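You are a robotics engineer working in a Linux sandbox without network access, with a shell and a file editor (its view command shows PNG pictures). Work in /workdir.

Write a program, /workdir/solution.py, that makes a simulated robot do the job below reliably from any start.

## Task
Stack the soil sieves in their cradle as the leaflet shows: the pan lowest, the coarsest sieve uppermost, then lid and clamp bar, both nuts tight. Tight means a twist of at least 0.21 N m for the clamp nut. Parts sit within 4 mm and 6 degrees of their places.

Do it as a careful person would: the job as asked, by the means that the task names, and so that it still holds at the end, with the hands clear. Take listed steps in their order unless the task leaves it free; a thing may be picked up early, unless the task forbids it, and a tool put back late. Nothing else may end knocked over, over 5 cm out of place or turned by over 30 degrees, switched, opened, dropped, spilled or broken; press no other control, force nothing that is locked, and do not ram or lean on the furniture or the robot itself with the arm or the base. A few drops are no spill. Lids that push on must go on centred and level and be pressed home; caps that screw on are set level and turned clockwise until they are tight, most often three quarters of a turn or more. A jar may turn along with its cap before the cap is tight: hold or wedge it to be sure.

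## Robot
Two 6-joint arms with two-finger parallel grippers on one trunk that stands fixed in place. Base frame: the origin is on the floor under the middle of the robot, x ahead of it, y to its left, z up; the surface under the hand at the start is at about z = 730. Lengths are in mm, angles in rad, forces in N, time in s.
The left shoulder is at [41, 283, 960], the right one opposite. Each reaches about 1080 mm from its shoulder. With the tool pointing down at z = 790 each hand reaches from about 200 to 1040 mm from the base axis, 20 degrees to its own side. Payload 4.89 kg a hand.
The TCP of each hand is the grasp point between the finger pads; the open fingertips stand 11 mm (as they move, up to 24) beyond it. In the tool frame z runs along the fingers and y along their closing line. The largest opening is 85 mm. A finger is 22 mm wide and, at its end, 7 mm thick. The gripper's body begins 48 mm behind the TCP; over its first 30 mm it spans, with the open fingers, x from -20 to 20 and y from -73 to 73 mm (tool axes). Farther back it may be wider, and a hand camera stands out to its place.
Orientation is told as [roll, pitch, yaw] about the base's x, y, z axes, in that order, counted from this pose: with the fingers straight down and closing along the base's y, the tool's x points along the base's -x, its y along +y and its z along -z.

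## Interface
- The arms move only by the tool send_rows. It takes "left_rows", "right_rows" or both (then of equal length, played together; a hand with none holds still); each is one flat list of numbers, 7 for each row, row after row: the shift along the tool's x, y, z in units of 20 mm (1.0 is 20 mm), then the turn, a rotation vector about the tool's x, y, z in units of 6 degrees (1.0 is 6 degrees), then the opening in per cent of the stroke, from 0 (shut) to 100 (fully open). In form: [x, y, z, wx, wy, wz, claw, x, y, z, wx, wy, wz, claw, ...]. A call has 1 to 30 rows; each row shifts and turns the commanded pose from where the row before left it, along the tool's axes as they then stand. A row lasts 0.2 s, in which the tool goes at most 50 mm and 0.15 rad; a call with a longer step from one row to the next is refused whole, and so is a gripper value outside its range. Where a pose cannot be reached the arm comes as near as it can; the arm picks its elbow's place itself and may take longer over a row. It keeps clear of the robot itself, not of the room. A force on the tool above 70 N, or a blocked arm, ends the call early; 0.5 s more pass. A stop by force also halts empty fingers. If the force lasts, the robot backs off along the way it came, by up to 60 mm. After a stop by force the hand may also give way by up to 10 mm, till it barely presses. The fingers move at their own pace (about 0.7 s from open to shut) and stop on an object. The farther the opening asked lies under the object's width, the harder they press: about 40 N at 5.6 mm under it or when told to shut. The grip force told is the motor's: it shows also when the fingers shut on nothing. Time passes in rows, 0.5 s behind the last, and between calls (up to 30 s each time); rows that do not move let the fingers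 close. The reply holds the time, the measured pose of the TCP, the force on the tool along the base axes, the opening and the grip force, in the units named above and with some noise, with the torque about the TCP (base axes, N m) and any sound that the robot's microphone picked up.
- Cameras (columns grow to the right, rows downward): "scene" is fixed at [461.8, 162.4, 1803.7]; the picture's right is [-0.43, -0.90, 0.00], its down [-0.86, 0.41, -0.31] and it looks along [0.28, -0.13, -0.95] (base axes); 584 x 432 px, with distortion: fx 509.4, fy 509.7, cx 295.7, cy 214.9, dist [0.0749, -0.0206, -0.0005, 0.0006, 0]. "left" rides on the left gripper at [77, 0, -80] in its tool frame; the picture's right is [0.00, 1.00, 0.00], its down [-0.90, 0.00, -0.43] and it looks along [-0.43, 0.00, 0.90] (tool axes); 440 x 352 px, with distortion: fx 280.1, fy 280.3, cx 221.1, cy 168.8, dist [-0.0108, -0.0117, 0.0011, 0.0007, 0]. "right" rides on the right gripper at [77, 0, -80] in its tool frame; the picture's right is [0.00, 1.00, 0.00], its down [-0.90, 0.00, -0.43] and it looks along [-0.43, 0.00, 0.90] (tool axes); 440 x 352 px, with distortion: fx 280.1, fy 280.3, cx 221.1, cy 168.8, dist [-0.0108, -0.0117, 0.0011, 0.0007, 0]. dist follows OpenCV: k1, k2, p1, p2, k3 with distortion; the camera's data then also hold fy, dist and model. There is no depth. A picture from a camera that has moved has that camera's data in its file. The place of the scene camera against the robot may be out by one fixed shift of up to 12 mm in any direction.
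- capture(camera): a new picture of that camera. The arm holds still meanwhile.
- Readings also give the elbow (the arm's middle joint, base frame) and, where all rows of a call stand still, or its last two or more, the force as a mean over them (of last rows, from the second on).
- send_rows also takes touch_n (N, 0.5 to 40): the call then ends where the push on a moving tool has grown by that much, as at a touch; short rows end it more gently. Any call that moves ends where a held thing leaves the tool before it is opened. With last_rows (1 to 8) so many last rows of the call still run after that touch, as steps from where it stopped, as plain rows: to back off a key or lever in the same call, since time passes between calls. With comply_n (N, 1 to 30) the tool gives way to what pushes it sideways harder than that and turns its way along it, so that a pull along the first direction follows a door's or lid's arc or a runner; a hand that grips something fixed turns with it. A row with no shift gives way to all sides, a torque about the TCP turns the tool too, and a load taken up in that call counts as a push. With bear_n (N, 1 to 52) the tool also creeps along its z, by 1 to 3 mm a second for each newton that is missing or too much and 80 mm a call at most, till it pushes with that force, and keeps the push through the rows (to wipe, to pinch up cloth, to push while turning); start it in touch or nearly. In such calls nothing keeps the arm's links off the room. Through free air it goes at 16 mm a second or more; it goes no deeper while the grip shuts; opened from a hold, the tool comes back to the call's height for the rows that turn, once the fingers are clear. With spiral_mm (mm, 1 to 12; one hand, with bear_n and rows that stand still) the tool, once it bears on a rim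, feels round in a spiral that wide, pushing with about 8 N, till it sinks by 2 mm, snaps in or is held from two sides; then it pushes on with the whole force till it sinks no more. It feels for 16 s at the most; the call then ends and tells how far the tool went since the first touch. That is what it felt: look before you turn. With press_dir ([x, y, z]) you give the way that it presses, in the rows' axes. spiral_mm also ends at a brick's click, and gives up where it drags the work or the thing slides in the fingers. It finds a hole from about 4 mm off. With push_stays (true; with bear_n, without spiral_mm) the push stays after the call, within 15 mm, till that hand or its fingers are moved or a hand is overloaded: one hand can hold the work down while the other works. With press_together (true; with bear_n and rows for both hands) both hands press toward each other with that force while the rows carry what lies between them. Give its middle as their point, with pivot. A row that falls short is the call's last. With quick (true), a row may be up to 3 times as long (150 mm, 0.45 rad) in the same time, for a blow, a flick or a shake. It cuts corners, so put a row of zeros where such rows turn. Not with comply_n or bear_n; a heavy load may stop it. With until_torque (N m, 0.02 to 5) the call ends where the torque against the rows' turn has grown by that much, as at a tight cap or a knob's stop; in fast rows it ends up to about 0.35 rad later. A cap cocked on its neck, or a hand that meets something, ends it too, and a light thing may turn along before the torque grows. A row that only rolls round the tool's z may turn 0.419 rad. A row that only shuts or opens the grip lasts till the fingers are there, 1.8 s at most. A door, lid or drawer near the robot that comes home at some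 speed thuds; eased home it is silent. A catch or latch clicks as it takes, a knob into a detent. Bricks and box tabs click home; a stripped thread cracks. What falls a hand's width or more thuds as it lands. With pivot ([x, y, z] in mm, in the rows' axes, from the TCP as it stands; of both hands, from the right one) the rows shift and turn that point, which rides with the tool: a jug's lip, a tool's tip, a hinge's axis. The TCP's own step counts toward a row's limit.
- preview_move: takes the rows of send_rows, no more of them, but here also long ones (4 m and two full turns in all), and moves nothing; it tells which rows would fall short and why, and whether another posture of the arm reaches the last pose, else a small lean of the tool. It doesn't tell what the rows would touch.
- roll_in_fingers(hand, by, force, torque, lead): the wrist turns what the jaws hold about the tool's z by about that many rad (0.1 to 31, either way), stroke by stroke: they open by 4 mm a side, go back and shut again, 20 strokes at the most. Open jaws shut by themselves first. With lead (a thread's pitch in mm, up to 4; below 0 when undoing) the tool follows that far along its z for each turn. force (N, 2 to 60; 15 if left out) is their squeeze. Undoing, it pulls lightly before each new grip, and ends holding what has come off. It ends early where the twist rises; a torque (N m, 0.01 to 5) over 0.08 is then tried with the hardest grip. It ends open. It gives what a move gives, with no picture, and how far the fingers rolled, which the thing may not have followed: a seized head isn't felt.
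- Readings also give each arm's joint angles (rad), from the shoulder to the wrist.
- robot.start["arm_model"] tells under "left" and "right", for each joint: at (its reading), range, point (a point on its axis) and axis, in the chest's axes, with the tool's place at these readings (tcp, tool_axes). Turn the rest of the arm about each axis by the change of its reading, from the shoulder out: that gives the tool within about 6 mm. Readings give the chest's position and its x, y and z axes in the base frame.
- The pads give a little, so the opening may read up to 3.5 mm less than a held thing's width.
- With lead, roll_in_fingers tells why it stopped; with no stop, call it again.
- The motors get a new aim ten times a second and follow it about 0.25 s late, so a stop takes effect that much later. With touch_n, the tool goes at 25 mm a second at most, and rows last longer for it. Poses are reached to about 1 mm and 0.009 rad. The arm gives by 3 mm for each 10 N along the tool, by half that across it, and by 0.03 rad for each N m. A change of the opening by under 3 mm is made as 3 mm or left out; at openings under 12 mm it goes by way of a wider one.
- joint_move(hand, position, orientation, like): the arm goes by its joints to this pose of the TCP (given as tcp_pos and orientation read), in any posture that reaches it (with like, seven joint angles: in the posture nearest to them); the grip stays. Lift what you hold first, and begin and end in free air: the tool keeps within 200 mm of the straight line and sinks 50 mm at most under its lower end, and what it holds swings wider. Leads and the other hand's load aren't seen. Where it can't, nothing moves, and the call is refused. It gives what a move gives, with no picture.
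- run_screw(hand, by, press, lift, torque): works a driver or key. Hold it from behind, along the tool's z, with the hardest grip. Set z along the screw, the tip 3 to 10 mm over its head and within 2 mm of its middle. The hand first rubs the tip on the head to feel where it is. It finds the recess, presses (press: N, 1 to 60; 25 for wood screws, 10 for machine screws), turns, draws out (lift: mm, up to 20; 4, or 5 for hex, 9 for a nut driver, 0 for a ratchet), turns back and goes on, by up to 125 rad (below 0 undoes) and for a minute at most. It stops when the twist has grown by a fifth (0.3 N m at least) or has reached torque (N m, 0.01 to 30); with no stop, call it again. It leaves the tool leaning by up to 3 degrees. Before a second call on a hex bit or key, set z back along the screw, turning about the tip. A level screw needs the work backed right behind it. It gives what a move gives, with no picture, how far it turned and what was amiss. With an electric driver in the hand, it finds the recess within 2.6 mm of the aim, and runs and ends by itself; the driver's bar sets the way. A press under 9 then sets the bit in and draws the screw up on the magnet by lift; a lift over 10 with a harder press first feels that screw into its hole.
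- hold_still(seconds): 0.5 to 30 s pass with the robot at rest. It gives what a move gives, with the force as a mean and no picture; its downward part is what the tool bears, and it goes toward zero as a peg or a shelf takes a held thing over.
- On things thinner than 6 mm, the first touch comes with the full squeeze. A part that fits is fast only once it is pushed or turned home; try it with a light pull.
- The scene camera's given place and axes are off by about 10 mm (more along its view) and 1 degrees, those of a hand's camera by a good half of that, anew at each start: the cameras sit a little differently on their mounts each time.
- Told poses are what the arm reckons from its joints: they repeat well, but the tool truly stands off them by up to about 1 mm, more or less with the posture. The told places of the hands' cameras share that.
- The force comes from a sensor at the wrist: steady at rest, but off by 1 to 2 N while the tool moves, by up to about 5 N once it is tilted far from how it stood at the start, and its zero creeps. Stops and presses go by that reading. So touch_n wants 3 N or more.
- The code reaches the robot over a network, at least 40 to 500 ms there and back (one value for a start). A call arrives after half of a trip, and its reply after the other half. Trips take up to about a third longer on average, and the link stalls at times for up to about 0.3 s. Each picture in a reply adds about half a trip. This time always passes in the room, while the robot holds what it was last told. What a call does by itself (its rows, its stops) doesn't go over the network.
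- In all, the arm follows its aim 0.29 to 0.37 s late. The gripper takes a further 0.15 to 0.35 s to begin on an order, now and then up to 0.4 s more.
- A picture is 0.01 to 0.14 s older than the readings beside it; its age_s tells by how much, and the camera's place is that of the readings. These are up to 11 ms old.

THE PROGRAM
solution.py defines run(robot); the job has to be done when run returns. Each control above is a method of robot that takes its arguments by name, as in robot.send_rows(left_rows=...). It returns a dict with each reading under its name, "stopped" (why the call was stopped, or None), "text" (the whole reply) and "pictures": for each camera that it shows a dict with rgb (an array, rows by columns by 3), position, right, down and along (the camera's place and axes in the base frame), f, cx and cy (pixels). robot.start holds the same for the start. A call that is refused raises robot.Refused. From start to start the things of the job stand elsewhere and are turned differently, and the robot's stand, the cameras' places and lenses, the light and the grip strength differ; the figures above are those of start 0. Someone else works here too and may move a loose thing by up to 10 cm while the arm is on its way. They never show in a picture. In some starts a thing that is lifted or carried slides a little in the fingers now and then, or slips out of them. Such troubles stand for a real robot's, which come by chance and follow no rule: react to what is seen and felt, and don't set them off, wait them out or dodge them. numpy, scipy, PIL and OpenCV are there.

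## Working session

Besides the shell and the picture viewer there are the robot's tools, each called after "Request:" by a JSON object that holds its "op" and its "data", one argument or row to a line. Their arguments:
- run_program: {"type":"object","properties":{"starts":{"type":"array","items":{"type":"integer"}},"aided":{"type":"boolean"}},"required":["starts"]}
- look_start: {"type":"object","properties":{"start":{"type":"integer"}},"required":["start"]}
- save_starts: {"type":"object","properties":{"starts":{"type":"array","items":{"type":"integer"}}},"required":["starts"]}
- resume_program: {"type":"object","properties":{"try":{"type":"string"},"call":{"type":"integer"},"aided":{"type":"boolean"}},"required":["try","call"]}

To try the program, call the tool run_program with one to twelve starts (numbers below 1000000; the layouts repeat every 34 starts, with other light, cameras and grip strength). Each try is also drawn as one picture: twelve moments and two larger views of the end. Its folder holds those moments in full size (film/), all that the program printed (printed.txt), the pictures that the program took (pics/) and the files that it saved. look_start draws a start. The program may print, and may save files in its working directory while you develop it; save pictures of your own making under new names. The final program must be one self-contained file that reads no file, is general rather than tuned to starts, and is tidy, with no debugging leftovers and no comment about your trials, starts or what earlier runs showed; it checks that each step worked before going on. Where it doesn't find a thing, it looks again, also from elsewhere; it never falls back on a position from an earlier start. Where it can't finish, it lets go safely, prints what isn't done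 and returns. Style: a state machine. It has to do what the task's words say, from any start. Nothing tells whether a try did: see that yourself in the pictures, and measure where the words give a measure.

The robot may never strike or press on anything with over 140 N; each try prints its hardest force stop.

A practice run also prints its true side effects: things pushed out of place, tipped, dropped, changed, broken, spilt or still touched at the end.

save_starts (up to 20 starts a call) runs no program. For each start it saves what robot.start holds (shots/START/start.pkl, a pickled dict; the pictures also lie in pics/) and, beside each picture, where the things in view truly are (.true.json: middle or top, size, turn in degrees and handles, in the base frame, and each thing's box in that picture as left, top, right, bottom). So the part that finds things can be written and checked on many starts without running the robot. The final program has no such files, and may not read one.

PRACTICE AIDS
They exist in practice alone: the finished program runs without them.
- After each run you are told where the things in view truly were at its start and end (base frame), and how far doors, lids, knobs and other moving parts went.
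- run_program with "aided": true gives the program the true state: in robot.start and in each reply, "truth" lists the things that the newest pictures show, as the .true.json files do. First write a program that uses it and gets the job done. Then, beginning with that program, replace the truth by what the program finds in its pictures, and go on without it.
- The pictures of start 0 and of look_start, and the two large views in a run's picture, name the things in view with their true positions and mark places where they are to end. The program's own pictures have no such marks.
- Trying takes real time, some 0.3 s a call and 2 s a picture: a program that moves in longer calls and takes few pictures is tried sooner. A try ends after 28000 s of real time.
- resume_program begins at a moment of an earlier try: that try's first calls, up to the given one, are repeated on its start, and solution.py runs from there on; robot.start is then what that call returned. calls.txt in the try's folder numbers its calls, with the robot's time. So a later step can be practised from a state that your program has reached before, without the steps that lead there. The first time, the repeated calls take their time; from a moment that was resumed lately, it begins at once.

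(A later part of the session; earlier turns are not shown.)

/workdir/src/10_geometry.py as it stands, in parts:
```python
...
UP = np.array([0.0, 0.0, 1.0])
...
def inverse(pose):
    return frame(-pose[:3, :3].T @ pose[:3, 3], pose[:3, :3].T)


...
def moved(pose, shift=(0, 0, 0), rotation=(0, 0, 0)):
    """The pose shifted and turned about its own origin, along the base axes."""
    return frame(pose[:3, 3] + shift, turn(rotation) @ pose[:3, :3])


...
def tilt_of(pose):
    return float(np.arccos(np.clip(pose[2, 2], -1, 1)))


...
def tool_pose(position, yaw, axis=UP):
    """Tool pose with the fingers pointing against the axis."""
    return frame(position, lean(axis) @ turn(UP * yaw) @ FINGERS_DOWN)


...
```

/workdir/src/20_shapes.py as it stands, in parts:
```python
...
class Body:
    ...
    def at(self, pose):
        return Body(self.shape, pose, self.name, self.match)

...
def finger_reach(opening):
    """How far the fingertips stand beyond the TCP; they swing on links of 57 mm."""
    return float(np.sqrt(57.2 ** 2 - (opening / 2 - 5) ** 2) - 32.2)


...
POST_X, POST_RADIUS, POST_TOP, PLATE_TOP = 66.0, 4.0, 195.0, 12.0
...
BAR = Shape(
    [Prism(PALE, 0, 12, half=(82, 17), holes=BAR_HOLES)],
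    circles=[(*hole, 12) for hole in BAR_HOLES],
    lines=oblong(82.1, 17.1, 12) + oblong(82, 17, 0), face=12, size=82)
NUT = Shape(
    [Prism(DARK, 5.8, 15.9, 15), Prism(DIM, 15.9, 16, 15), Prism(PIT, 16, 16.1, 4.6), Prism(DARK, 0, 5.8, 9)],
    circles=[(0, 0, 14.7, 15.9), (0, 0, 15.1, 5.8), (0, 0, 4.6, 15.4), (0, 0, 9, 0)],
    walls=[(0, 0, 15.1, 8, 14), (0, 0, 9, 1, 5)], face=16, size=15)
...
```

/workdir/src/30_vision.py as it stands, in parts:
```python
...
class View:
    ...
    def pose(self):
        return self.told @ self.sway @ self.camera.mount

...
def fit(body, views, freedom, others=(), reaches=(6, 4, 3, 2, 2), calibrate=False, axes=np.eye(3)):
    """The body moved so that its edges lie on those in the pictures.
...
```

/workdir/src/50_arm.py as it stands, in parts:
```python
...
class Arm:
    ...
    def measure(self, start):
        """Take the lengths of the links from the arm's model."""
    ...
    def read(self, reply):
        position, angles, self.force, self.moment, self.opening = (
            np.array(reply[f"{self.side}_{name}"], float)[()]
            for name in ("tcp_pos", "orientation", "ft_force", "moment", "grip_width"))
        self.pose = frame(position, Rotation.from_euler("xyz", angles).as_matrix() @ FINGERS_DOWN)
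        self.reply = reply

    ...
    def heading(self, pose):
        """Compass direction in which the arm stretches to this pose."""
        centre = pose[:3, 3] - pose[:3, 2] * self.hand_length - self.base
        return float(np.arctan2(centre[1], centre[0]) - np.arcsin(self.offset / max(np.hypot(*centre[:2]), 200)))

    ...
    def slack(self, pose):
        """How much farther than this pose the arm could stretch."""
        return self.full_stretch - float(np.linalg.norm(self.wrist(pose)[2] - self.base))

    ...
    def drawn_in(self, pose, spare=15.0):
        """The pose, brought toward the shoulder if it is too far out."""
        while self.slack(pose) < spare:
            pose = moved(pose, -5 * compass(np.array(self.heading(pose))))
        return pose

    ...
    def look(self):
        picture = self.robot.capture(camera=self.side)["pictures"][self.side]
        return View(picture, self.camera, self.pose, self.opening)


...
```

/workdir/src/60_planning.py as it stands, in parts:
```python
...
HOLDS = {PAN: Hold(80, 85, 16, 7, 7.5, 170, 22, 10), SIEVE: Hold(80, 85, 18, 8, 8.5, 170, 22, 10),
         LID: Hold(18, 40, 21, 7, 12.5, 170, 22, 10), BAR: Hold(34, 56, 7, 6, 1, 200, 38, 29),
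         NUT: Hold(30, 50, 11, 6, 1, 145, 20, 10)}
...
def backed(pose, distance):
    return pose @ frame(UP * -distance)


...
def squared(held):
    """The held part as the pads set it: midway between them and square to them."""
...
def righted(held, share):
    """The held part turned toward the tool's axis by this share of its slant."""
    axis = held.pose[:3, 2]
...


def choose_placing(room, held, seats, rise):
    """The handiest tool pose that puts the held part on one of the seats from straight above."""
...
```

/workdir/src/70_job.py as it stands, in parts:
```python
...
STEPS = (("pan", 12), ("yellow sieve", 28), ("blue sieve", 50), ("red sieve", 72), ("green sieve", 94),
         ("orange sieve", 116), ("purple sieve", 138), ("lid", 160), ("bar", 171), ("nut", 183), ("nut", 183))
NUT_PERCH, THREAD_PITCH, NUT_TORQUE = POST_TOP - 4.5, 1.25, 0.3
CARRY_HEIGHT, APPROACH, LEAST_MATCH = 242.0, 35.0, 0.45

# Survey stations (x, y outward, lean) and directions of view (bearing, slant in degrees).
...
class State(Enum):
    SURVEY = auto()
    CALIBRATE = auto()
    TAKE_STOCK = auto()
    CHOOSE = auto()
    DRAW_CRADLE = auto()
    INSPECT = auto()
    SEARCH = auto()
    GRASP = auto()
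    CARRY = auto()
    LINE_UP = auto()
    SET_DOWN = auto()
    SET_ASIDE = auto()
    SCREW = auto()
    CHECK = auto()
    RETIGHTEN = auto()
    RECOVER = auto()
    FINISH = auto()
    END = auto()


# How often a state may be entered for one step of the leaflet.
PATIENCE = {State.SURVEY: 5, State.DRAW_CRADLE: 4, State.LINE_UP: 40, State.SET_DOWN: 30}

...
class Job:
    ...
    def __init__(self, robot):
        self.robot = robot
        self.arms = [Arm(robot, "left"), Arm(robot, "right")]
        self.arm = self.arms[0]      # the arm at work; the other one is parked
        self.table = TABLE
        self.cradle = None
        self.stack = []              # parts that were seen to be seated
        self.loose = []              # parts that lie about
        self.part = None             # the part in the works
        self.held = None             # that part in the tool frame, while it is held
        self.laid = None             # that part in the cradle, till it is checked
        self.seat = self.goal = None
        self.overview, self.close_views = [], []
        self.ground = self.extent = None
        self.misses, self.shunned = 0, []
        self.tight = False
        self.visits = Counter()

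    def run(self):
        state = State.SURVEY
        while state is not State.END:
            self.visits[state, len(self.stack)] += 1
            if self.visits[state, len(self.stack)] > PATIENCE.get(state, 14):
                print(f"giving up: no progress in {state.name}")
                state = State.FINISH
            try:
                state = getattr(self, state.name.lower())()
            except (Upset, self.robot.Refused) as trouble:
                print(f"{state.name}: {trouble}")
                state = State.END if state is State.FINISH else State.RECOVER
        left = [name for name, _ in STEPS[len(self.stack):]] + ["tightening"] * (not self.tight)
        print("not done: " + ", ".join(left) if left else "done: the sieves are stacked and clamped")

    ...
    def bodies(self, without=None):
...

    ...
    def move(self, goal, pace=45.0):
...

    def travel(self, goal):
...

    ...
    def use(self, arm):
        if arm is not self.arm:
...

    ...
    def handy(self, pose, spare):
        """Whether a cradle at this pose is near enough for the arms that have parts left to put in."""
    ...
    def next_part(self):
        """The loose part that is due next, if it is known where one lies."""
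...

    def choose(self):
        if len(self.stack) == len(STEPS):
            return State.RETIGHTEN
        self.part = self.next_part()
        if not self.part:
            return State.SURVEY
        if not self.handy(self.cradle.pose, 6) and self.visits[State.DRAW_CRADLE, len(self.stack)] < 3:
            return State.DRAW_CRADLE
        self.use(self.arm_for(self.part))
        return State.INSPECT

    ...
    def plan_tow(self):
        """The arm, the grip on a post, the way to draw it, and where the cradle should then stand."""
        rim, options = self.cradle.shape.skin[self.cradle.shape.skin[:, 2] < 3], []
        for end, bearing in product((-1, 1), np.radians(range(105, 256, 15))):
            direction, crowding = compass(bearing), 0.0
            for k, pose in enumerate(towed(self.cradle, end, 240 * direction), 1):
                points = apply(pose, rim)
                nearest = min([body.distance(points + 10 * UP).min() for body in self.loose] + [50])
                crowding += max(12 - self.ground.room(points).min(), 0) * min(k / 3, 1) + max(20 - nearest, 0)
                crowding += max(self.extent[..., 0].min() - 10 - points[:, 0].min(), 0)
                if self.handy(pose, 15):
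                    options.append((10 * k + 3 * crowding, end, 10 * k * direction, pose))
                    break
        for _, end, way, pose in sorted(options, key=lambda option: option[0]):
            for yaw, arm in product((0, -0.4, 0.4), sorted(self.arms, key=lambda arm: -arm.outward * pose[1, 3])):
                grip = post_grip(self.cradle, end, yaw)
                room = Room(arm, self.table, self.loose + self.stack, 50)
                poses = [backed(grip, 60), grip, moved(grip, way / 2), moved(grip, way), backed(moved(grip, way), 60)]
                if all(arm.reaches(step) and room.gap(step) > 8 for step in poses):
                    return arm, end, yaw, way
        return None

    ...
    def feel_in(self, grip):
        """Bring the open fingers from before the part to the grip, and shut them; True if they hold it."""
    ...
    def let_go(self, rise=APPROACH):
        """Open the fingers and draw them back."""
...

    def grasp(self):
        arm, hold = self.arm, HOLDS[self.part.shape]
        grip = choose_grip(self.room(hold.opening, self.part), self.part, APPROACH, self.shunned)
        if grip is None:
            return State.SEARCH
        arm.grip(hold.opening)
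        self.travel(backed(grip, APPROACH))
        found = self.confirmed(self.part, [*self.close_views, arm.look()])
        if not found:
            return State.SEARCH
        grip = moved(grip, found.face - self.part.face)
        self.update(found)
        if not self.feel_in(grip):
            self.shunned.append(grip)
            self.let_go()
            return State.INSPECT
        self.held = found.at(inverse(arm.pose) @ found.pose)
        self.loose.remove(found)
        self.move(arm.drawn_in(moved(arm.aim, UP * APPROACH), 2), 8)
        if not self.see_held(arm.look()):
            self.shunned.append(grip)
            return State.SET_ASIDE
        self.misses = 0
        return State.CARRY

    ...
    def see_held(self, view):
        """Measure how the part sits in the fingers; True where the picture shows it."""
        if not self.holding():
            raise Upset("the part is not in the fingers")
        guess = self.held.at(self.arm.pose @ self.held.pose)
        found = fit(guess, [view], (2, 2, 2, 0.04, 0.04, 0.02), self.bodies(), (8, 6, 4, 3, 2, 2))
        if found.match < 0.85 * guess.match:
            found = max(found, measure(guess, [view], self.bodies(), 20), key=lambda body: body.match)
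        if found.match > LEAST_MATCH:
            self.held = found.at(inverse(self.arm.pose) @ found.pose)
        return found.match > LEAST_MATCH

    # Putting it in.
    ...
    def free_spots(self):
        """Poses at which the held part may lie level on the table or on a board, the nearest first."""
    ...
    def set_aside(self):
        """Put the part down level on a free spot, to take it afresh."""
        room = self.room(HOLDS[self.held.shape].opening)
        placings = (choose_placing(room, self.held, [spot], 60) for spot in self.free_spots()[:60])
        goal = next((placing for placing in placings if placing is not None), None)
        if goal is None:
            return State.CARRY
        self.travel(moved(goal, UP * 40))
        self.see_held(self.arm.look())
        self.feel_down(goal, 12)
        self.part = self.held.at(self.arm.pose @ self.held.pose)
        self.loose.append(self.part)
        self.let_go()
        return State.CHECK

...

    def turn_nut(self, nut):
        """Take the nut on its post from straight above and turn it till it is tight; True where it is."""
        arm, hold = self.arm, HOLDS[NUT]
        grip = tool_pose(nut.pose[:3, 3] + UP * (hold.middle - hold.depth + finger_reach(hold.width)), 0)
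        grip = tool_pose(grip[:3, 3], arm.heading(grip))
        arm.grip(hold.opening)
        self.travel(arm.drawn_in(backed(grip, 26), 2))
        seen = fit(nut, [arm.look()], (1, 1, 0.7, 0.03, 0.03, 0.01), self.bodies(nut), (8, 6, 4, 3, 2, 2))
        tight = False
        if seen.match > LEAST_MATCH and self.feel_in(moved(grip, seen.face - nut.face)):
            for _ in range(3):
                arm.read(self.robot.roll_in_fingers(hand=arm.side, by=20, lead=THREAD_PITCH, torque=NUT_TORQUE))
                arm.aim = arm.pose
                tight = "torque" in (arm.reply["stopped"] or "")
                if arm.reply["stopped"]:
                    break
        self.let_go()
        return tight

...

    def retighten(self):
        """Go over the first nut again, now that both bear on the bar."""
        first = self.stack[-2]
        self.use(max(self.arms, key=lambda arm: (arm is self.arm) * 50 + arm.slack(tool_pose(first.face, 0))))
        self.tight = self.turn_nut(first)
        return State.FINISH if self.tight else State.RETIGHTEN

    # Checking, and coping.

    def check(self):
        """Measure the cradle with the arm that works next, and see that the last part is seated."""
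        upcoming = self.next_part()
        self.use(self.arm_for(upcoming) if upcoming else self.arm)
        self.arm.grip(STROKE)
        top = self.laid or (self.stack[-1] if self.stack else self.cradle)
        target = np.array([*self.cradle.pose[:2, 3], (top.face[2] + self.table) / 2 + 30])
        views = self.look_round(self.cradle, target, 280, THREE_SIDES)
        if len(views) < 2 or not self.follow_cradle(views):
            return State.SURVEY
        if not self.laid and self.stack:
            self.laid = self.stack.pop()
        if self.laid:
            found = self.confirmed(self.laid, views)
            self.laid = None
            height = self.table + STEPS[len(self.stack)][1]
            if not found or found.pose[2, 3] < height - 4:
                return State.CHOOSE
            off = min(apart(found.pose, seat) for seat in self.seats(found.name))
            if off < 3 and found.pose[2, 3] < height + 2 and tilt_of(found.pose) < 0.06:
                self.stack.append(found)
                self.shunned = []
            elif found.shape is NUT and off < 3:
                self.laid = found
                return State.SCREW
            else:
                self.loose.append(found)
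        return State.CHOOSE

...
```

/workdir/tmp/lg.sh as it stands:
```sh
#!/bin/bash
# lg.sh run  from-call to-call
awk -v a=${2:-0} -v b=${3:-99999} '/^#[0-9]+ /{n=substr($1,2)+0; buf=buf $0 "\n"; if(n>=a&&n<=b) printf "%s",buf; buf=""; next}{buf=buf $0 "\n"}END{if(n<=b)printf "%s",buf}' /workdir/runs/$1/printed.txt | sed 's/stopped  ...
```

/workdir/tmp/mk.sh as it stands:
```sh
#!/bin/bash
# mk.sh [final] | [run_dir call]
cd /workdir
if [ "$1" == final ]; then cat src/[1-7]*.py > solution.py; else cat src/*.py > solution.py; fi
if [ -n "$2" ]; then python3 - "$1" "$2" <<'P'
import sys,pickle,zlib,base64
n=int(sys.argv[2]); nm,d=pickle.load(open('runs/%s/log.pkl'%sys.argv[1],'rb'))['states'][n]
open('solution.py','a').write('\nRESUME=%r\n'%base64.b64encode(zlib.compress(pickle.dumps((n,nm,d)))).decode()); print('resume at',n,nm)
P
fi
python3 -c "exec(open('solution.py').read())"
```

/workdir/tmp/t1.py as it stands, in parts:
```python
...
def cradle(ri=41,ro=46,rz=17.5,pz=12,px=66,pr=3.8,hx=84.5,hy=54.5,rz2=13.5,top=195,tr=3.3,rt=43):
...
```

View /workdir/start0/pics/000_scene.png

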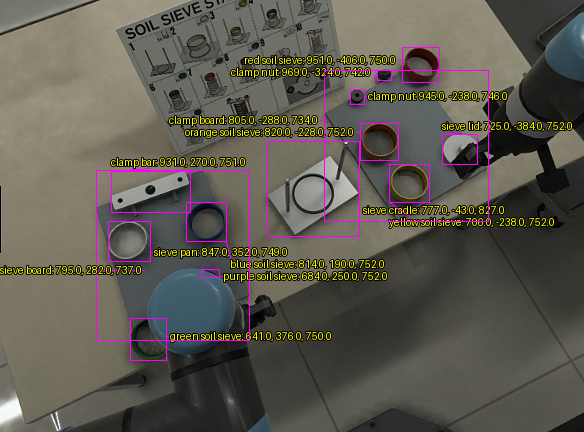

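```bash
cd /workdir && cp -r src tmp/src_013 && python3 - <<'P'
p='src/70_job.py'; s=open(p).read()
def rep(a,b,n=1):
    global s
    assert s.count(a)==n,(a,s.count(a)); s=s.replace(a,b)
rep('''NUT_PERCH, THREAD_PITCH, NUT_TORQUE = POST_TOP - 4.5, 1.25, 0.3
CARRY_HEIGHT, APPROACH, LEAST_MATCH = 242.0, 35.0, 0.45
''','''NUT_PERCH, NUT_PLAY, THREAD_PITCH, NUT_TORQUE = POST_TOP - 4.5, 0.7, 1.25, 0.3
CARRY_HEIGHT, APPROACH = 242.0, 35.0
LEAST_MATCH, LEAST_HELD_MATCH = 0.45, 0.33
''')
rep("    RETIGHTEN = auto()\n","    TIGHTEN = auto()\n")
rep("PATIENCE = {State.SURVEY: 5, State.DRAW_CRADLE: 4, State.LINE_UP: 40, State.SET_DOWN: 30}",
    "PATIENCE = {State.SURVEY: 5, State.DRAW_CRADLE: 4, State.LINE_UP: 40, State.SET_DOWN: 30, State.FINISH: 3}")
rep("        self.tight = False\n","        self.tight = 0               # how many times in a row a nut was found tight\n")
rep('''                state = State.FINISH
            try:''','''                state = State.END if state is State.FINISH else State.FINISH
                continue
            try:''')
rep("state = State.END if state is State.FINISH else State.RECOVER","state = state if state is State.FINISH else State.RECOVER")
rep('''["tightening"] * (not self.tight)''','''["tightening"] * (self.tight < 3)''')
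rep('''            return State.RETIGHTEN
        self.part = self.next_part()''','''            return State.TIGHTEN
        self.part = self.next_part()''')
rep("        if not self.handy(self.cradle.pose, 6) and self.visits[State.DRAW_CRADLE, len(self.stack)] < 3:\n",
    "        if not self.handy(self.cradle.pose, 3 if self.stack else 8) and self.visits[State.DRAW_CRADLE, len(self.stack)] < 3:\n")
rep("if self.handy(pose, 15):","if self.handy(pose, 22):")
rep('''        self.held = found.at(inverse(arm.pose) @ found.pose)
        self.loose.remove(found)
        self.move(arm.drawn_in(moved(arm.aim, UP * APPROACH), 2), 8)
        if not self.see_held(arm.look()):
''','''        self.held = found.at(inverse(arm.pose) @ found.pose)
        skew = abs(self.held.pose[1, 2]) * (found.shape is BAR)
        self.held = self.held if skew > 0.2 else squared(self.held)
        self.loose.remove(found)
        self.move(arm.drawn_in(moved(arm.aim, UP * APPROACH), 2), 8)
        if not self.see_held(arm.look()) or skew > 0.05:
''')
rep('''        guess = self.held.at(self.arm.pose @ self.held.pose)
        found = fit(guess, [view], (2, 2, 2, 0.04, 0.04, 0.02), self.bodies(), (8, 6, 4, 3, 2, 2))
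        if found.match < 0.85 * guess.match:
            found = max(found, measure(guess, [view], self.bodies(), 20), key=lambda body: body.match)
        if found.match > LEAST_MATCH:
            self.held = found.at(inverse(self.arm.pose) @ found.pose)
        return found.match > LEAST_MATCH
''','''        found = measure_held(self.held.at(self.arm.pose @ self.held.pose), view, self.arm.pose, self.bodies())
        if found.match > LEAST_HELD_MATCH:
            self.held = found.at(inverse(self.arm.pose) @ found.pose)
        return found.match > LEAST_HELD_MATCH
''')
rep('''        """Put the part down level on a free spot, to take it afresh."""
        room = self.room(HOLDS[self.held.shape].opening)
        placings = (choose_placing(room, self.held, [spot], 60) for spot in self.free_spots()[:60])
''','''        """Put the part down on a free spot, as level as the hand allows, to take it afresh."""
        room, spots = self.room(HOLDS[self.held.shape].opening), self.free_spots()[:40]
        placings = (choose_placing(room, righted(self.held, share), [spot], 60)
                    for share in (0, 0.4, 0.7, 1) for spot in spots)
''')
a=s.index("    def turn_nut(self, nut):"); b=s.index("    # Checking, and coping.")
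s=s[:a]+'''    def turn_nut(self, nut, angle):
        """Take the nut on its post from straight above and turn it by this angle; True where it gets tight first."""
        arm, hold = self.arm, HOLDS[NUT]
        grip = tool_pose(nut.pose[:3, 3] + UP * (hold.middle - hold.depth + finger_reach(hold.width)), 0)
        grip = tool_pose(grip[:3, 3], arm.heading(grip))
        self.part, stopped = nut, None
        arm.grip(hold.opening)
        self.travel(arm.drawn_in(backed(grip, 26), 2))
        seen = fit(nut, [arm.look()], (1, 1, 0.7, 0.03, 0.03, 0.01), self.bodies(nut), (8, 6, 4, 3, 2, 2))
        if seen.match > LEAST_MATCH and self.feel_in(moved(grip, seen.face - nut.face)):
            while angle > 0.5 and not stopped:
                arm.read(self.robot.roll_in_fingers(hand=arm.side, by=min(angle, 30.0), lead=THREAD_PITCH,
                                                    torque=NUT_TORQUE))
                arm.aim, stopped, rolled = arm.pose, arm.reply["stopped"], abs(arm.reply["fingers rolled"])
                nut.pose[2, 3] -= THREAD_PITCH * rolled / (2 * np.pi)
                angle -= max(rolled, 1.0)
        self.let_go()
        return "torque" in (stopped or "")

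    def screw(self):
        """Run the nut down to just above the bar; one nut alone would only tip the bar."""
        way = min(self.laid.pose[2, 3] - self.table, NUT_PERCH) - STEPS[-1][1] - NUT_PLAY
        self.turn_nut(self.laid, float(2 * np.pi * way / THREAD_PITCH))
        return State.CHECK

    def tighten(self):
        """Tighten the nuts by turns, till each has met the torque with the other one tight."""
        nut = self.stack[-1]
        self.use(max(self.arms, key=lambda arm: (arm is self.arm) * 50 + arm.slack(tool_pose(nut.face, 0))))
        self.tight = self.tight + 1 if self.turn_nut(nut, 12.0) else 0
        self.stack[-2:] = nut, self.stack[-2]
        return State.FINISH if self.tight >= 4 else State.TIGHTEN

'''+s[b:]
rep("            if off < 3 and found.pose[2, 3] < height + 2 and tilt_of(found.pose) < 0.06:\n",
    "            if off < 3 and found.pose[2, 3] < height + 2 and (found.shape is NUT or tilt_of(found.pose) < 0.06):\n")
open(p,'w').write(s)
P
tmp/lg.sh 013_start0 620 670; tmp/lg.sh 013_start1 0 9999 | grep -n "roll" -B6 -A3 | head -60; tmp/mk.sh
```

```text
#624 t1015 c0 l carry -> LINE_UP goal [773.6 -41.9 924.8] t8.6 y99 twist 124 slack 80
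 base cradle shift [ 0.4 -0.3 -0. ] m0.90
#627 t1015 c0 l line_up -> SET_DOWN held [ -1.4 1.5 -24.3] t8.6 y-0 m0.67 w34.6
 ! #631 [774. -42.2 926.3] F[-1.2 -0.7 0.1] w34.6: : touch
 ! #632 [773.9 -42.2 926.3] F[-0.7 -0.7 0.1] w34.6: : touch
 height 1.0 off [ 0.1 -0.4] F[-0.7 -0.7 0.1]
#628 t1026 c0 l set_down -> CHECK 
 seen bar: [775.8 -42.1 900.4] t0.2 y99 m0.81 (3 views)
#634 t1045 c2 r check -> CHOOSE cradle [776.6 -42.5 730. ] t0.0 y99 m0.86
#646 t1045 c0 r choose -> INSPECT ======== nut
 seen nut: [ 944. -237.6 738.6] t1.5 y0 m0.83 (2 views)
#646 t1056 c1 r inspect -> GRASP 
 grip [ 944.6 -237.3 767.7] t1.5 y0 rel tilt 0 twist -3 slack 16 gap 28
 seen nut: [ 943.9 -237.6 738.6] t1.4 y0 m0.84 (3 views)
 feel_in True off [ 0.6 -0. 0.2] w30.1
#652 t1071 c1 r grasp -> CARRY held [ -0.9 -0. -28.9] t0.3 y0 m0.84 w30.1
#662 t1077 c0 r carry -> LINE_UP goal [ 787.6 -107.4 949.4] t0.3 y14 twist -0 slack 97
 base cradle shift [-0.1 0.2 0. ] m0.91
#665 t1077 c0 r line_up -> SET_DOWN held [ -1.2 0.2 -28.8] t0.6 y0 m0.84 w30.1
 ! #668 [ 786.9 -107.7 949.9] F[0.1 0.9 0.6] w30.1: : touch
 height 0.6 off [-0.8 -0.4] F[0.1 0.9 0.6]
#666 t1083 c0 r set_down -> SCREW 
 base nut shift [ 0. -0. 0.1] m0.88
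 feel_in True off [ 0.3 -0. 0.3] w30.1
 roll 18.326 7 [786.3, -107.9, 947.7] [0.04, 0.01, -0.01]
 roll 15.708 6 [786.6, -108.0, 945.6] [0.01, 0.05, 0.01]
 roll 12.566 6 [786.7, -107.8, 944.5] [0.0, -0.04, -0.01]
#670 t1294 c1 r screw -> CHECK 
286- ! #671 [726.4 -90.9 952.6] F[ 0.9 0.2 -0.4] w29.1: : touch
287- ! #672 [725.7 -91.2 949.1] F[-2.3 -1. 0.6] w29.1: : touch
288- height -0.3 off [-0.6 -0. ] F[-2.3 -1. 0.6]
289-#669 t1080 c0 r set_down -> SCREW 
290- base nut shift [0.1 0.1 0.2] m0.87
291- feel_in True off [0.9 0.5 0.1] w29.1
292: roll 18.326 7 [725.8, -91.0, 947.2] [-0.06, 0.12, 0.02]
293: roll 15.708 6 [726.7, -91.4, 944.3] [-0.02, 0.07, 0.0]
294: roll 12.601 7 [725.8, -91.1, 943.6] [-0.03, 0.09, -0.01]
295-#674 t1293 c1 r screw -> CHECK 
296- seen nut: [726.4 -91.8 910.8] t1.3 y16 m0.74 (3 views)
297-#686 t1306 c1 r check -> CHOOSE cradle [783. -57.1 730. ] t0.0 y31 m0.78
```

Request:
{"op": "run_program", "data": {
  "starts": [0,2,8,21]
}}

```text
start 0: the program ran to its end; ended at 1438 s after 690 calls; force stops 0; side effects: none; picture: runs/014_start0/film.png
truly, at the start (base frame, mm): sieve cradle middle [777.0, -43.0, 827.0], turned -81.0 degrees; sieve pan middle [847.0, 352.0, 749.0], turned -67.0 degrees; yellow soil sieve middle [706.0, -238.0, 752.0], turned -76.0 degrees; blue soil sieve middle [814.0, 190.0, 752.0], turned 5.0 degrees; red soil sieve middle [951.0, -406.0, 750.0], turned 134.0 degrees; green soil sieve middle [641.0, 376.0, 750.0], turned -49.0 degrees; orange soil sieve middle [820.0, -228.0, 752.0], turned -93.0 degrees; purple soil sieve middle [684.0, 250.0, 752.0], turned -91.0 degrees; sieve lid middle [725.0, -384.0, 752.0], turned 106.0 degrees; clamp bar middle [931.0, 270.0, 751.0], turned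 -94.0 degrees; clamp nut middle [945.0, -238.0, 746.0], turned 154.0 degrees; clamp nut middle [969.0, -324.0, 742.0], turned -122.0 degrees; clamp board middle [805.0, -288.0, 734.0], turned -85.0 degrees; sieve board middle [795.0, 282.0, 737.0], turned -94.0 degrees
truly, at the end (base frame, mm): sieve cradle middle [777.0, -43.0, 827.0], turned -81.0 degrees; sieve pan middle [777.0, -43.0, 753.0], turned -114.0 degrees; yellow soil sieve middle [777.0, -44.0, 772.0], turned -28.0 degrees; blue soil sieve middle [776.0, -44.0, 794.0], turned -27.0 degrees; red soil sieve middle [776.0, -44.0, 816.0], turned -164.0 degrees; green soil sieve middle [776.0, -44.0, 837.0], turned -100.0 degrees; orange soil sieve middle [776.0, -44.0, 859.0], turned -49.0 degrees; purple soil sieve middle [776.0, -43.0, 881.0], turned -133.0 degrees; sieve lid middle [776.0, -43.0, 904.0], turned -177.0 degrees; clamp bar middle [777.0, -43.0, 906.0], turned 98.0 degrees; clamp nut middle [787.0, -108.0, 921.0], turned 172.0 degrees; clamp nut middle [767.0, 22.0, 920.0], turned -115.0 degrees; sieve board middle [795.0, 282.0, 737.0], turned -94.0 degrees; clamp board middle [805.0, -288.0, 734.0], turned -85.0 degrees
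n -> LINE_UP 
      base cradle shift [-0.   0.1  0. ] m0.92
#611 t1097 c1 r line_up -> SET_DOWN held [ -7.4  -0.1 -26. ] t34.8 y15 m0.89 w30.1
      ! #616 [759.9  20.5 951.9] F[-0.5  0.3  0.3] w30.1: stopped in row 5 (right hand): touch
      ! #617 [759.8  20.5 951.9] F[-0.5  0.4  0.3] w30.1: stopped in row 4 (right hand): touch
      height 5.9 off [0.6 0.2] F[-0.5  0.4  0.3]
#612 t1105 c0 r set_down -> LINE_UP 
      base cradle shift [-0.4 -0.2  0. ] m0.91
#618 t1105 c1 r line_up -> SET_DOWN held [ -7.8  -0.2 -26. ] t34.6 y15 m0.90 w30.1
      ! #622 [756.3  18.2 948.9] F[-1.9 -1.3 -1.8] w30.1: stopped in row 7 (right hand): touch
      ! #623 [756.2  18.6 947.9] F[-0.6 -0.1 -0.2] w30.1: stopped in row 3 (right hand): touch
      height 1.5 off [-1.2 -0.5] F[-0.6 -0.1 -0.2]
#619 t1115 c0 r set_down -> SCREW 
      base nut shift [1.4 0.3 0.1] m0.90
      feel_in True off [-0.4  0.3  0.2] w29.7
      roll 18.326 7 [766.1, 22.6, 949.2] [0.04, 0.0, 0.01]
      roll 15.708 6 [766.3, 22.7, 947.3] [-0.02, -0.01, -0.01]
#625 t1262 c0 r screw -> CHECK 
      seen nut: [766.1  22.7 913.6] t0.8 y39 m0.83 (3 views)
#638 t1274 c1 r check -> CHOOSE cradle [776.2 -42.4 730. ] t0.0 y99 m0.91
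#648 t1274 c0 r choose -> TIGHTEN ======== nut
      base nut shift [-0.2 -0.1  0.2] m0.80
      feel_in True off [0.3 0.2 0.1] w29.7
      ! #656 [766.2  22.6 942. ] F[ 0.1  0.1 -0.4] w44.1: the twist at the wrist rose to the torque asked for
      roll 9.355 7 [766.2, 22.6, 942.0] [0.02, 0.02, -0.01]
#648 t1348 c0 r tighten -> TIGHTEN 
      base nut shift [-0.1 -0.2  0.2] m0.79
      feel_in True off [0.2 0.2 0.3] w29.7
      ! #666 [ 786.1 -107.6  943.1] F[ 0.1 -0.2  0. ] w44.4: the twist at the wrist rose to the torque asked for
      roll 3.875 4 [786.1, -107.6, 943.1] [0.07, 0.01, 0.01]
#658 t1387 c0 r tighten -> TIGHTEN 
      base nut shift [-0.4 -0.1  0.1] m0.79
      feel_in True off [-0.   0.1  0.3] w29.0
      ! #676 [765.9  22.7 941.2] F[-0.3  0.  -0.2] w44.1: the twist at the wrist rose to the torque asked for
      roll 0.0 2 [765.9, 22.7, 941.2] [0.05, -0.05, 0.0]
#668 t1410 c0 r tighten -> TIGHTEN 
      base nut shift [-0.  -0.3  0.2] m0.80
      feel_in True off [-0.3  0.2  0.6] w29.7
      ! #686 [ 786.  -107.8  942.9] F[0.2 0.3 0.2] w44.8: the twist at the wrist rose to the torque asked for
      roll 0.227 2 [786.0, -107.8, 942.9] [-0.02, 0.02, 0.0]
#678 t1434 c0 r tighten -> FINISH 
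#688 t1438 c0 r finish -> END 
done: the sieves are stacked and clamped

start 2: the program ran to its end; ended at 1656 s after 762 calls; force stops 1, the hardest at 70 N; side effects: none; picture: runs/014_start2/film.png
truly, at the start (base frame, mm): sieve cradle middle [822.0, 55.0, 827.0], turned -171.0 degrees; sieve pan middle [939.0, 457.0, 749.0], turned -107.0 degrees; yellow soil sieve middle [689.0, -151.0, 750.0], turned 0.0 degrees; blue soil sieve middle [873.0, 283.0, 752.0], turned 17.0 degrees; red soil sieve middle [982.0, -382.0, 750.0], turned 118.0 degrees; green soil sieve middle [833.0, 467.0, 752.0], turned -175.0 degrees; orange soil sieve middle [873.0, -229.0, 752.0], turned -98.0 degrees; purple soil sieve middle [691.0, 239.0, 750.0], turned 81.0 degrees; sieve lid middle [724.0, -312.0, 752.0], turned -80.0 degrees; clamp bar middle [981.0, 252.0, 746.0], turned -100.0 degrees; clamp nut middle [899.0, -119.0, 742.0], turned 141.0 degrees; clamp nut middle [877.0, -337.0, 746.0], turned -40.0 degrees; sieve board middle [850.0, 350.0, 737.0], turned -90.0 degrees
truly, at the end (base frame, mm): sieve cradle middle [695.0, 42.0, 827.0], turned -86.0 degrees; sieve pan middle [696.0, 42.0, 753.0], turned -158.0 degrees; yellow soil sieve middle [696.0, 42.0, 772.0], turned 30.0 degrees; blue soil sieve middle [695.0, 42.0, 794.0], turned -13.0 degrees; red soil sieve middle [695.0, 42.0, 816.0], turned 172.0 degrees; green soil sieve middle [695.0, 43.0, 838.0], turned 135.0 degrees; orange soil sieve middle [695.0, 43.0, 860.0], turned -54.0 degrees; purple soil sieve middle [695.0, 42.0, 882.0], turned 33.0 degrees; sieve lid middle [695.0, 43.0, 904.0], turned -22.0 degrees; clamp bar middle [695.0, 43.0, 907.0], turned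 95.0 degrees; clamp nut middle [690.0, 108.0, 920.0], turned 115.0 degrees; clamp nut middle [700.0, -24.0, 922.0], turned -176.0 degrees; sieve board middle [850.0, 350.0, 737.0], turned -90.0 degrees
94 m0.87
#670 t1301 c0 r choose -> INSPECT ======== nut
      seen nut: [ 897.3 -123.   734.6] t35.6 y4 m0.66 (2 views)
#670 t1313 c1 r inspect -> GRASP 
      grip [ 898.2 -111.5  761.4] t18.5 y38 rel tilt 25 twist 21 slack 26 gap 42
      seen nut: [ 896.6 -122.6  734.3] t34.9 y8 m0.69 (3 views)
      feel_in True off [0.4 0.3 0.3] w29.2
#677 t1328 c2 r grasp -> CARRY held [ -4.8   0.1 -28.9] t22.7 y-26 m0.85 w29.2
#687 t1336 c0 r carry -> LINE_UP goal [684.7 105.1 949. ] t22.7 y30 twist -1 slack 173
      base cradle shift [-0.7  0.4 -0. ] m0.89
#690 t1336 c1 r line_up -> SET_DOWN held [ -5.    0.5 -28.2] t23.3 y-26 m0.85 w29.2
      ! #694 [684.6 104.7 949.8] F[-4.7  0.8 -1.2] w29.2: stopped in row 7 (right hand): touch
      height -0.2 off [-0.4 -0.2] F[-4.2  1.4  2.2]
#691 t1346 c0 r set_down -> SCREW 
      base nut shift [-0.4  0.1  0.1] m0.85
      feel_in True off [-0.5 -0.3  1.4] w29.2
      roll 18.326 7 [690.7, 108.1, 948.0] [-0.05, -0.29, 0.01]
      roll 15.202 6 [690.3, 107.9, 946.0] [-0.16, -0.31, 0.01]
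#697 t1489 c0 r screw -> CHECK 
      seen nut: [690.2 108.7 913.8] t0.5 y4 m0.87 (3 views)
#708 t1502 c1 r check -> CHOOSE cradle [695.1  42.9 730. ] t0.0 y94 m0.87
#718 t1502 c0 r choose -> TIGHTEN ======== nut
      base nut shift [-0.2 -0.5  0. ] m0.75
      feel_in True off [0.9 0.  0.5] w29.9
      ! #728 [690.8 108.4 942.3] F[ 0.1  0.3 -0.1] w44.5: the twist at the wrist rose to the torque asked for
      roll 9.809 6 [690.8, 108.4, 942.3] [-0.03, 0.0, 0.02]
#718 t1575 c0 l tighten -> TIGHTEN 
      base nut shift [ 0.7 -0.1  0.3] m0.72
      feel_in True off [-0.2  0.2  0.1] w29.9
      ! #738 [700.4 -23.  943.2] F[-0.1  0.2  0.2] w45.2: the twist at the wrist rose to the torque asked for
      roll 0.14 2 [700.4, -23.0, 943.2] [-0.02, -0.04, 0.01]
#730 t1600 c0 l tighten -> TIGHTEN 
      base nut shift [-0.  -0.3  0.3] m0.75
      feel_in True off [0.  0.  0.1] w29.6
      ! #748 [690.4 108.5 941.4] F[-0.3  0.1 -0.1] w44.5: the twist at the wrist rose to the torque asked for
      roll 0.0 2 [690.4, 108.5, 941.4] [0.0, -0.04, 0.01]
#740 t1625 c0 l tighten -> TIGHTEN 
      base nut shift [ 0.7 -0.   0.5] m0.76
      feel_in True off [ 0.4 -0.3 -0.7] w29.9
      ! #758 [700.7 -23.5 942.2] F[-0.2  0.1  0.3] w45.2: the twist at the wrist rose to the torque asked for
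      roll 0.279 2 [700.7, -23.5, 942.2] [-0.01, -0.05, 0.01]
#750 t1652 c0 l tighten -> FINISH 
#760 t1656 c0 l finish -> END 
done: the sieves are stacked and clamped

start 8: the program ran to its end; ended at 1327 s after 647 calls; force stops 0; side effects: none; picture: runs/014_start8/film.png
truly, at the start (base frame, mm): sieve cradle middle [801.0, -93.0, 827.0], turned -120.0 degrees; sieve pan middle [860.0, 275.0, 749.0], turned -89.0 degrees; yellow soil sieve middle [725.0, -294.0, 751.0], turned -30.0 degrees; blue soil sieve middle [858.0, 136.0, 752.0], turned -15.0 degrees; red soil sieve middle [889.0, -472.0, 752.0], turned -84.0 degrees; green soil sieve middle [724.0, 329.0, 752.0], turned 34.0 degrees; orange soil sieve middle [884.0, -331.0, 752.0], turned -51.0 degrees; purple soil sieve middle [736.0, 101.0, 752.0], turned 146.0 degrees; sieve lid middle [778.0, -529.0, 752.0], turned 36.0 degrees; clamp bar middle [996.0, 315.0, 743.0], turned 161.0 degrees; clamp nut middle [1002.0, -370.0, 746.0], turned -22.0 degrees; clamp nut middle [971.0, -526.0, 746.0], turned -36.0 degrees; sieve board middle [840.0, 216.0, 737.0], turned -89.0 degrees; clamp board middle [867.0, -415.0, 734.0], turned -89.0 degrees
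truly, at the end (base frame, mm): sieve cradle middle [785.0, -60.0, 827.0], turned -102.0 degrees; sieve pan middle [785.0, -59.0, 753.0], turned -141.0 degrees; yellow soil sieve middle [786.0, -59.0, 772.0], turned -3.0 degrees; blue soil sieve middle [786.0, -59.0, 794.0], turned -52.0 degrees; red soil sieve middle [785.0, -58.0, 816.0], turned -40.0 degrees; green soil sieve middle [785.0, -57.0, 838.0], turned -18.0 degrees; orange soil sieve middle [785.0, -58.0, 860.0], turned -22.0 degrees; purple soil sieve middle [785.0, -58.0, 882.0], turned 102.0 degrees; sieve lid middle [785.0, -58.0, 904.0], turned 89.0 degrees; clamp bar middle [785.0, -59.0, 907.0], turned 78.0 degrees; clamp nut middle [772.0, -125.0, 922.0], turned -157.0 degrees; clamp nut middle [799.0, 5.0, 920.0], turned -5.0 degrees; clamp board middle [867.0, -415.0, 734.0], turned -89.0 degrees
 y79 m0.90
#553 t993 c0 r choose -> INSPECT ======== nut
      seen nut: [ 971.7 -525.6  738.3] t1.4 y0 m0.89 (2 views)
#553 t1004 c1 r inspect -> GRASP 
      grip [ 970.8 -524.9  767.4] t4.0 y-15 rel tilt 5 twist -0 slack 24 gap 312
      seen nut: [ 971.7 -525.5  738.3] t1.4 y-0 m0.90 (3 views)
      feel_in True off [ 0.6 -0.6  0.6] w29.6
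#560 t1020 c2 r grasp -> CARRY held [ -1.8   0.2 -29.4] t5.5 y15 m0.91 w29.6
#572 t1028 c0 r carry -> LINE_UP goal [798.5   5.4 950. ] t5.5 y19 twist -2 slack 64
      base cradle shift [ 0.1 -0.2  0. ] m0.95
#575 t1028 c1 r line_up -> SET_DOWN held [ -1.8   0.1 -29.5] t5.9 y15 m0.95 w29.6
      ! #578 [797.8   5.2 950.3] F[-0.7  1.5  0.9] w29.6: stopped in row 7 (right hand): touch
      height 0.2 off [-0.5 -0.3] F[-0.7  1.5  0.9]
#576 t1035 c0 r set_down -> SCREW 
      base nut shift [-0.  -0.2 -0. ] m0.90
      feel_in True off [-0.4 -0.1  0.4] w29.6
      roll 18.326 7 [799.3, 5.3, 947.0] [-0.21, 0.03, 0.0]
      roll 15.708 6 [798.2, 4.3, 944.9] [-0.11, -0.05, 0.01]
#580 t1173 c0 r screw -> CHECK 
      seen nut: [798.9   5.7 913.8] t0.7 y34 m0.85 (3 views)
#591 t1186 c1 r check -> CHOOSE cradle [786.3 -58.8 730. ] t0.0 y78 m0.93
#601 t1186 c0 r choose -> TIGHTEN ======== nut
      base nut shift [-0.  -0.1  0.1] m0.82
      feel_in True off [ 0.3 -0.2  0.1] w29.2
      ! #610 [799.1   5.4 941.3] F[0.1 0.8 1.5] w44.4: the twist at the wrist rose to the torque asked for
      roll 9.547 6 [799.1, 5.4, 941.3] [-0.13, 0.02, 0.01]
#601 t1250 c0 r tighten -> TIGHTEN 
      base nut shift [-0.3 -0.   0.1] m0.82
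      feel_in True off [-0.5 -0.1 -0.6] w29.2
      ! #622 [ 771.5 -123.7  942.1] F[-0.4  0.8  0.9] w43.6: the twist at the wrist rose to the torque asked for
      roll 0.017 2 [771.5, -123.7, 942.1] [-0.12, -0.04, 0.01]
#612 t1275 c0 r tighten -> TIGHTEN 
      base nut shift [ 0.2 -0.3  0.2] m0.81
      feel_in True off [-0.1  0.3 -0.4] w30.0
      ! #633 [799.4   5.8 940.9] F[-0.6  0.8  1.1] w45.2: the twist at the wrist rose to the torque asked for
      roll 0.017 2 [799.4, 5.8, 940.9] [-0.13, -0.07, 0.0]
#624 t1301 c0 r tighten -> TIGHTEN 
      base nut shift [-0.1  0.2  0.2] m0.80
      feel_in True off [-0.3 -0.2  0.4] w29.6
      ! #643 [ 772.1 -123.6  943.3] F[-0.8  1.2  0.8] w44.4: the twist at the wrist rose to the torque asked for
      roll 0.0 2 [772.1, -123.6, 943.3] [-0.17, -0.12, 0.0]
#635 t1324 c0 r tighten -> FINISH 
#645 t1327 c0 r finish -> END 
done: the sieves are stacked and clamped

start 21: the program ran to its end; ended at 1184 s after 728 calls; force stops 0; side effects: none; picture: runs/014_start21/film.png
truly, at the start (base frame, mm): sieve cradle middle [835.0, -36.0, 827.0], turned -55.0 degrees; sieve pan middle [875.0, 328.0, 749.0], turned 151.0 degrees; yellow soil sieve middle [731.0, -270.0, 752.0], turned 164.0 degrees; blue soil sieve middle [889.0, 150.0, 752.0], turned -88.0 degrees; red soil sieve middle [858.0, -443.0, 752.0], turned -171.0 degrees; green soil sieve middle [697.0, 275.0, 752.0], turned -46.0 degrees; orange soil sieve middle [887.0, -228.0, 751.0], turned 96.0 degrees; purple soil sieve middle [725.0, 134.0, 752.0], turned -32.0 degrees; sieve lid middle [723.0, -389.0, 752.0], turned 1.0 degrees; clamp bar middle [1007.0, 301.0, 747.0], turned -114.0 degrees; clamp nut middle [960.0, -389.0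, 746.0], turned -75.0 degrees; clamp nut middle [957.0, -482.0, 741.0], turned 171.0 degrees; clamp board middle [855.0, -355.0, 734.0], turned -88.0 degrees
truly, at the end (base frame, mm): sieve cradle middle [816.0, -10.0, 827.0], turned -56.0 degrees; sieve pan middle [816.0, -10.0, 753.0], turned 140.0 degrees; yellow soil sieve middle [816.0, -10.0, 772.0], turned 158.0 degrees; blue soil sieve middle [816.0, -10.0, 794.0], turned -84.0 degrees; red soil sieve middle [816.0, -10.0, 816.0], turned -163.0 degrees; green soil sieve middle [815.0, -10.0, 837.0], turned -61.0 degrees; orange soil sieve middle [815.0, -11.0, 859.0], turned 89.0 degrees; purple soil sieve middle [814.0, -11.0, 881.0], turned -39.0 degrees; sieve lid middle [814.0, -11.0, 904.0], turned 0.0 degrees; clamp bar middle [1020.0, 295.0, 752.0], turned -114.0 degrees; clamp nut middle [960.0, -389.0, 746.0], turned -75.0 degrees; clamp nut middle [957.0, -482.0, 741.0], turned 171.0 degrees; clamp board middle [855.0, -355.0, 734.0], turned -88.0 degrees
,-486)0.77 bar(1016,296)0.47
#511 t847 c0 l choose -> INSPECT ======== bar
      seen bar: NO [515, 519]
#511 t861 c1 l inspect -> SEARCH 
#519 t873 c6 l search -> CHOOSE nut(959,-389)0.91 nut(958,-486)0.77 bar(1015,296)0.45
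#529 t873 c0 l choose -> INSPECT ======== bar
      seen bar: NO [533, 537]
#529 t888 c1 l inspect -> SEARCH 
#537 t899 c7 l search -> CHOOSE nut(959,-389)0.91 nut(958,-486)0.77 bar(1016,297)0.45
#547 t899 c0 l choose -> INSPECT ======== bar
      seen bar: NO [551, 555]
#547 t915 c1 l inspect -> SEARCH 
#555 t926 c6 l search -> CHOOSE nut(959,-389)0.91 nut(958,-486)0.77 bar(1015,296)0.45
#565 t926 c0 l choose -> INSPECT ======== bar
      seen bar: NO [569, 573]
#565 t941 c1 l inspect -> SEARCH 
#573 t953 c6 l search -> CHOOSE nut(959,-389)0.91 nut(958,-486)0.77 bar(1015,296)0.47
#583 t953 c0 l choose -> INSPECT ======== bar
      seen bar: NO [587, 591]
#583 t969 c1 l inspect -> SEARCH 
#591 t982 c7 l search -> CHOOSE nut(959,-389)0.91 nut(958,-486)0.77 bar(1015,296)0.45
#601 t982 c0 l choose -> INSPECT ======== bar
      seen bar: NO [605, 609]
#601 t999 c1 l inspect -> SEARCH 
#609 t1010 c8 l search -> CHOOSE nut(959,-389)0.91 nut(958,-486)0.77 bar(1015,296)0.46
#619 t1010 c0 l choose -> INSPECT ======== bar
      seen bar: NO [623, 627]
#619 t1027 c1 l inspect -> SEARCH 
#627 t1038 c5 l search -> CHOOSE nut(959,-389)0.91 nut(958,-486)0.77 bar(1016,296)0.43
#636 t1038 c0 l choose -> INSPECT ======== bar
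      seen bar: NO [640, 644]
#636 t1052 c1 l inspect -> SEARCH 
#644 t1064 c7 l search -> CHOOSE nut(959,-389)0.91 nut(958,-486)0.77 bar(1015,296)0.45
#654 t1064 c0 l choose -> INSPECT ======== bar
      seen bar: NO [658, 662]
#654 t1080 c1 l inspect -> SEARCH 
#662 t1092 c6 l search -> CHOOSE nut(959,-389)0.91 nut(958,-486)0.77 bar(1015,296)0.43
#672 t1092 c0 l choose -> INSPECT ======== bar
      seen bar: NO [676, 680]
#672 t1107 c1 l inspect -> SEARCH 
#680 t1118 c7 l search -> CHOOSE nut(959,-389)0.91 nut(958,-486)0.77 bar(1016,296)0.44
#690 t1118 c0 l choose -> INSPECT ======== bar
      seen bar: NO [694, 698]
#690 t1134 c1 l inspect -> SEARCH 
#698 t1148 c5 l search -> CHOOSE nut(959,-389)0.91 nut(958,-486)0.77 bar(1015,296)0.44
#708 t1148 c0 l choose -> INSPECT ======== bar
      seen bar: NO [712, 716]
#708 t1163 c1 l inspect -> SEARCH 
#716 t1174 c6 l search -> CHOOSE nut(959,-389)0.91 nut(958,-486)0.77 bar(1016,296)0.43
giving up: no progress in CHOOSE
#726 t1184 c0 l finish -> END 
not done: bar, nut, nut, tightening
```

```bash
cd /workdir && grep -n "70 N\|force on the tool\|RECOVER\|recover\|SET_ASIDE\|SEARCH" runs/014_start2/printed.txt runs/014_start0/printed.txt runs/014_start8/printed.txt | cut -c1-220; echo; tmp/lg.sh 014_start21 0 100; tmp/lg.sh 014_start21 430 515
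```

```text
runs/014_start2/printed.txt:6:      ! #67 [794.3  90.9 914.4] F[-1.9 -0.1  0.2] w50.3: stopped in row 6 (right hand): the force on the tool passed its limit at 70 N (the readings are from after the
runs/014_start2/printed.txt:7:DRAW_CRADLE: stopped in row 6 (right hand): the force on the tool passed its limit at 70 N (the readings are from after the stop); the commanded pose is now the measured one
runs/014_start2/printed.txt:8:#67 t125 c0 r recover -> SURVEY 
runs/014_start2/printed.txt:14:#101 t200 c0 r recover -> SURVEY 
runs/014_start2/printed.txt:16:#105 t209 c0 r recover -> SURVEY 
runs/014_start2/printed.txt:137:#411 t749 c1 r grasp -> SEARCH 
runs/014_start2/printed.txt:160:#470 t863 c2 l grasp -> SET_ASIDE held [ -0.   -0.2 -24.9] t0.2 y-0 m0.76 w34.7
runs/014_start2/printed.txt:205:#588 t1177 c1 r inspect -> SEARCH 
runs/014_start2/printed.txt:209:#604 t1203 c1 r inspect -> SEARCH 
runs/014_start2/printed.txt:213:#618 t1227 c1 r inspect -> SEARCH 
runs/014_start0/printed.txt:60:#126 t211 c0 l set_down -> SET_ASIDE 
runs/014_start8/printed.txt:45:#203 t322 c0 l carry -> SET_ASIDE 

#0 t36 c3 l survey -> CALIBRATE 
#27 t86 c4 r calibrate -> TAKE_STOCK cradle [834.8 -36. 730. ] t0.0 y125 m0.88 mounts [-0.5 -5.7 -6.1] [-0.7 -0.4 -2.8]
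#64 t86 c26 r take_stock -> CHOOSE yel(731,-270)0.89 red(858,-442)0.89 ora(887,-225)0.87 gre(692,273)0.83 blu(888,148)0.77 pur(723,132)0.87 bar(1007,299)0.74 lid(723,-388)0.72 pan(874,326)0.70 nut(959
#64 t86 c0 r choose -> DRAW_CRADLE ======== pan
 tow ('right', -1, 0, array([-28.3, 28.3, 0. ]))
#64 t133 c1 r draw_cradle -> CALIBRATE cradle [810.5 -8.8 730. ] t0.0 y122 m0.88
#73 t186 c4 l calibrate -> CHOOSE cradle [815.6 -10.6 730. ] t0.0 y124 m0.87 mounts [-1. -6.1 -6.1] [-0.8 -0.1 -2.7]
#437 t719 c0 l choose -> INSPECT ======== bar
 seen bar: [1004. 301.8 741. ] t22.2 y65 m0.79 (2 views)
#437 t731 c1 l inspect -> GRASP 
 grip [1004.2 303.4 764.9] t10.9 y66 rel tilt 32 twist 63 slack 10 gap 248
 seen bar: [1004.2 301.7 740.9] t21.9 y65 m0.79 (3 views)
 feel_in False off [ 2.5 0.5 10.7] w17.9
GRASP: a pose was not reached
#454 t754 c0 l recover -> SURVEY 
#457 t790 c1 l survey -> TAKE_STOCK 
#486 t790 c21 l take_stock -> CHECK bar(1004,298)0.58 nut(959,-389)0.91 nut(958,-486)0.77
 seen lid: [813.6 -11.3 889.4] t0.4 y-1 m0.69 (3 views)
#486 t826 c1 l check -> CHOOSE cradle [815.5 -10.4 730. ] t0.0 y124 m0.87
#496 t826 c0 l choose -> INSPECT ======== bar
 seen bar: NO [500, 503]
#496 t837 c1 l inspect -> SEARCH 
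#503 t847 c5 l search -> CHOOSE nut(959,-389)0.91 nut(958,-486)0.77 bar(1016,296)0.47
#511 t847 c0 l choose -> INSPECT ======== bar
 seen bar: NO [515, 519]
#511 t861 c1 l inspect -> SEARCH 
```

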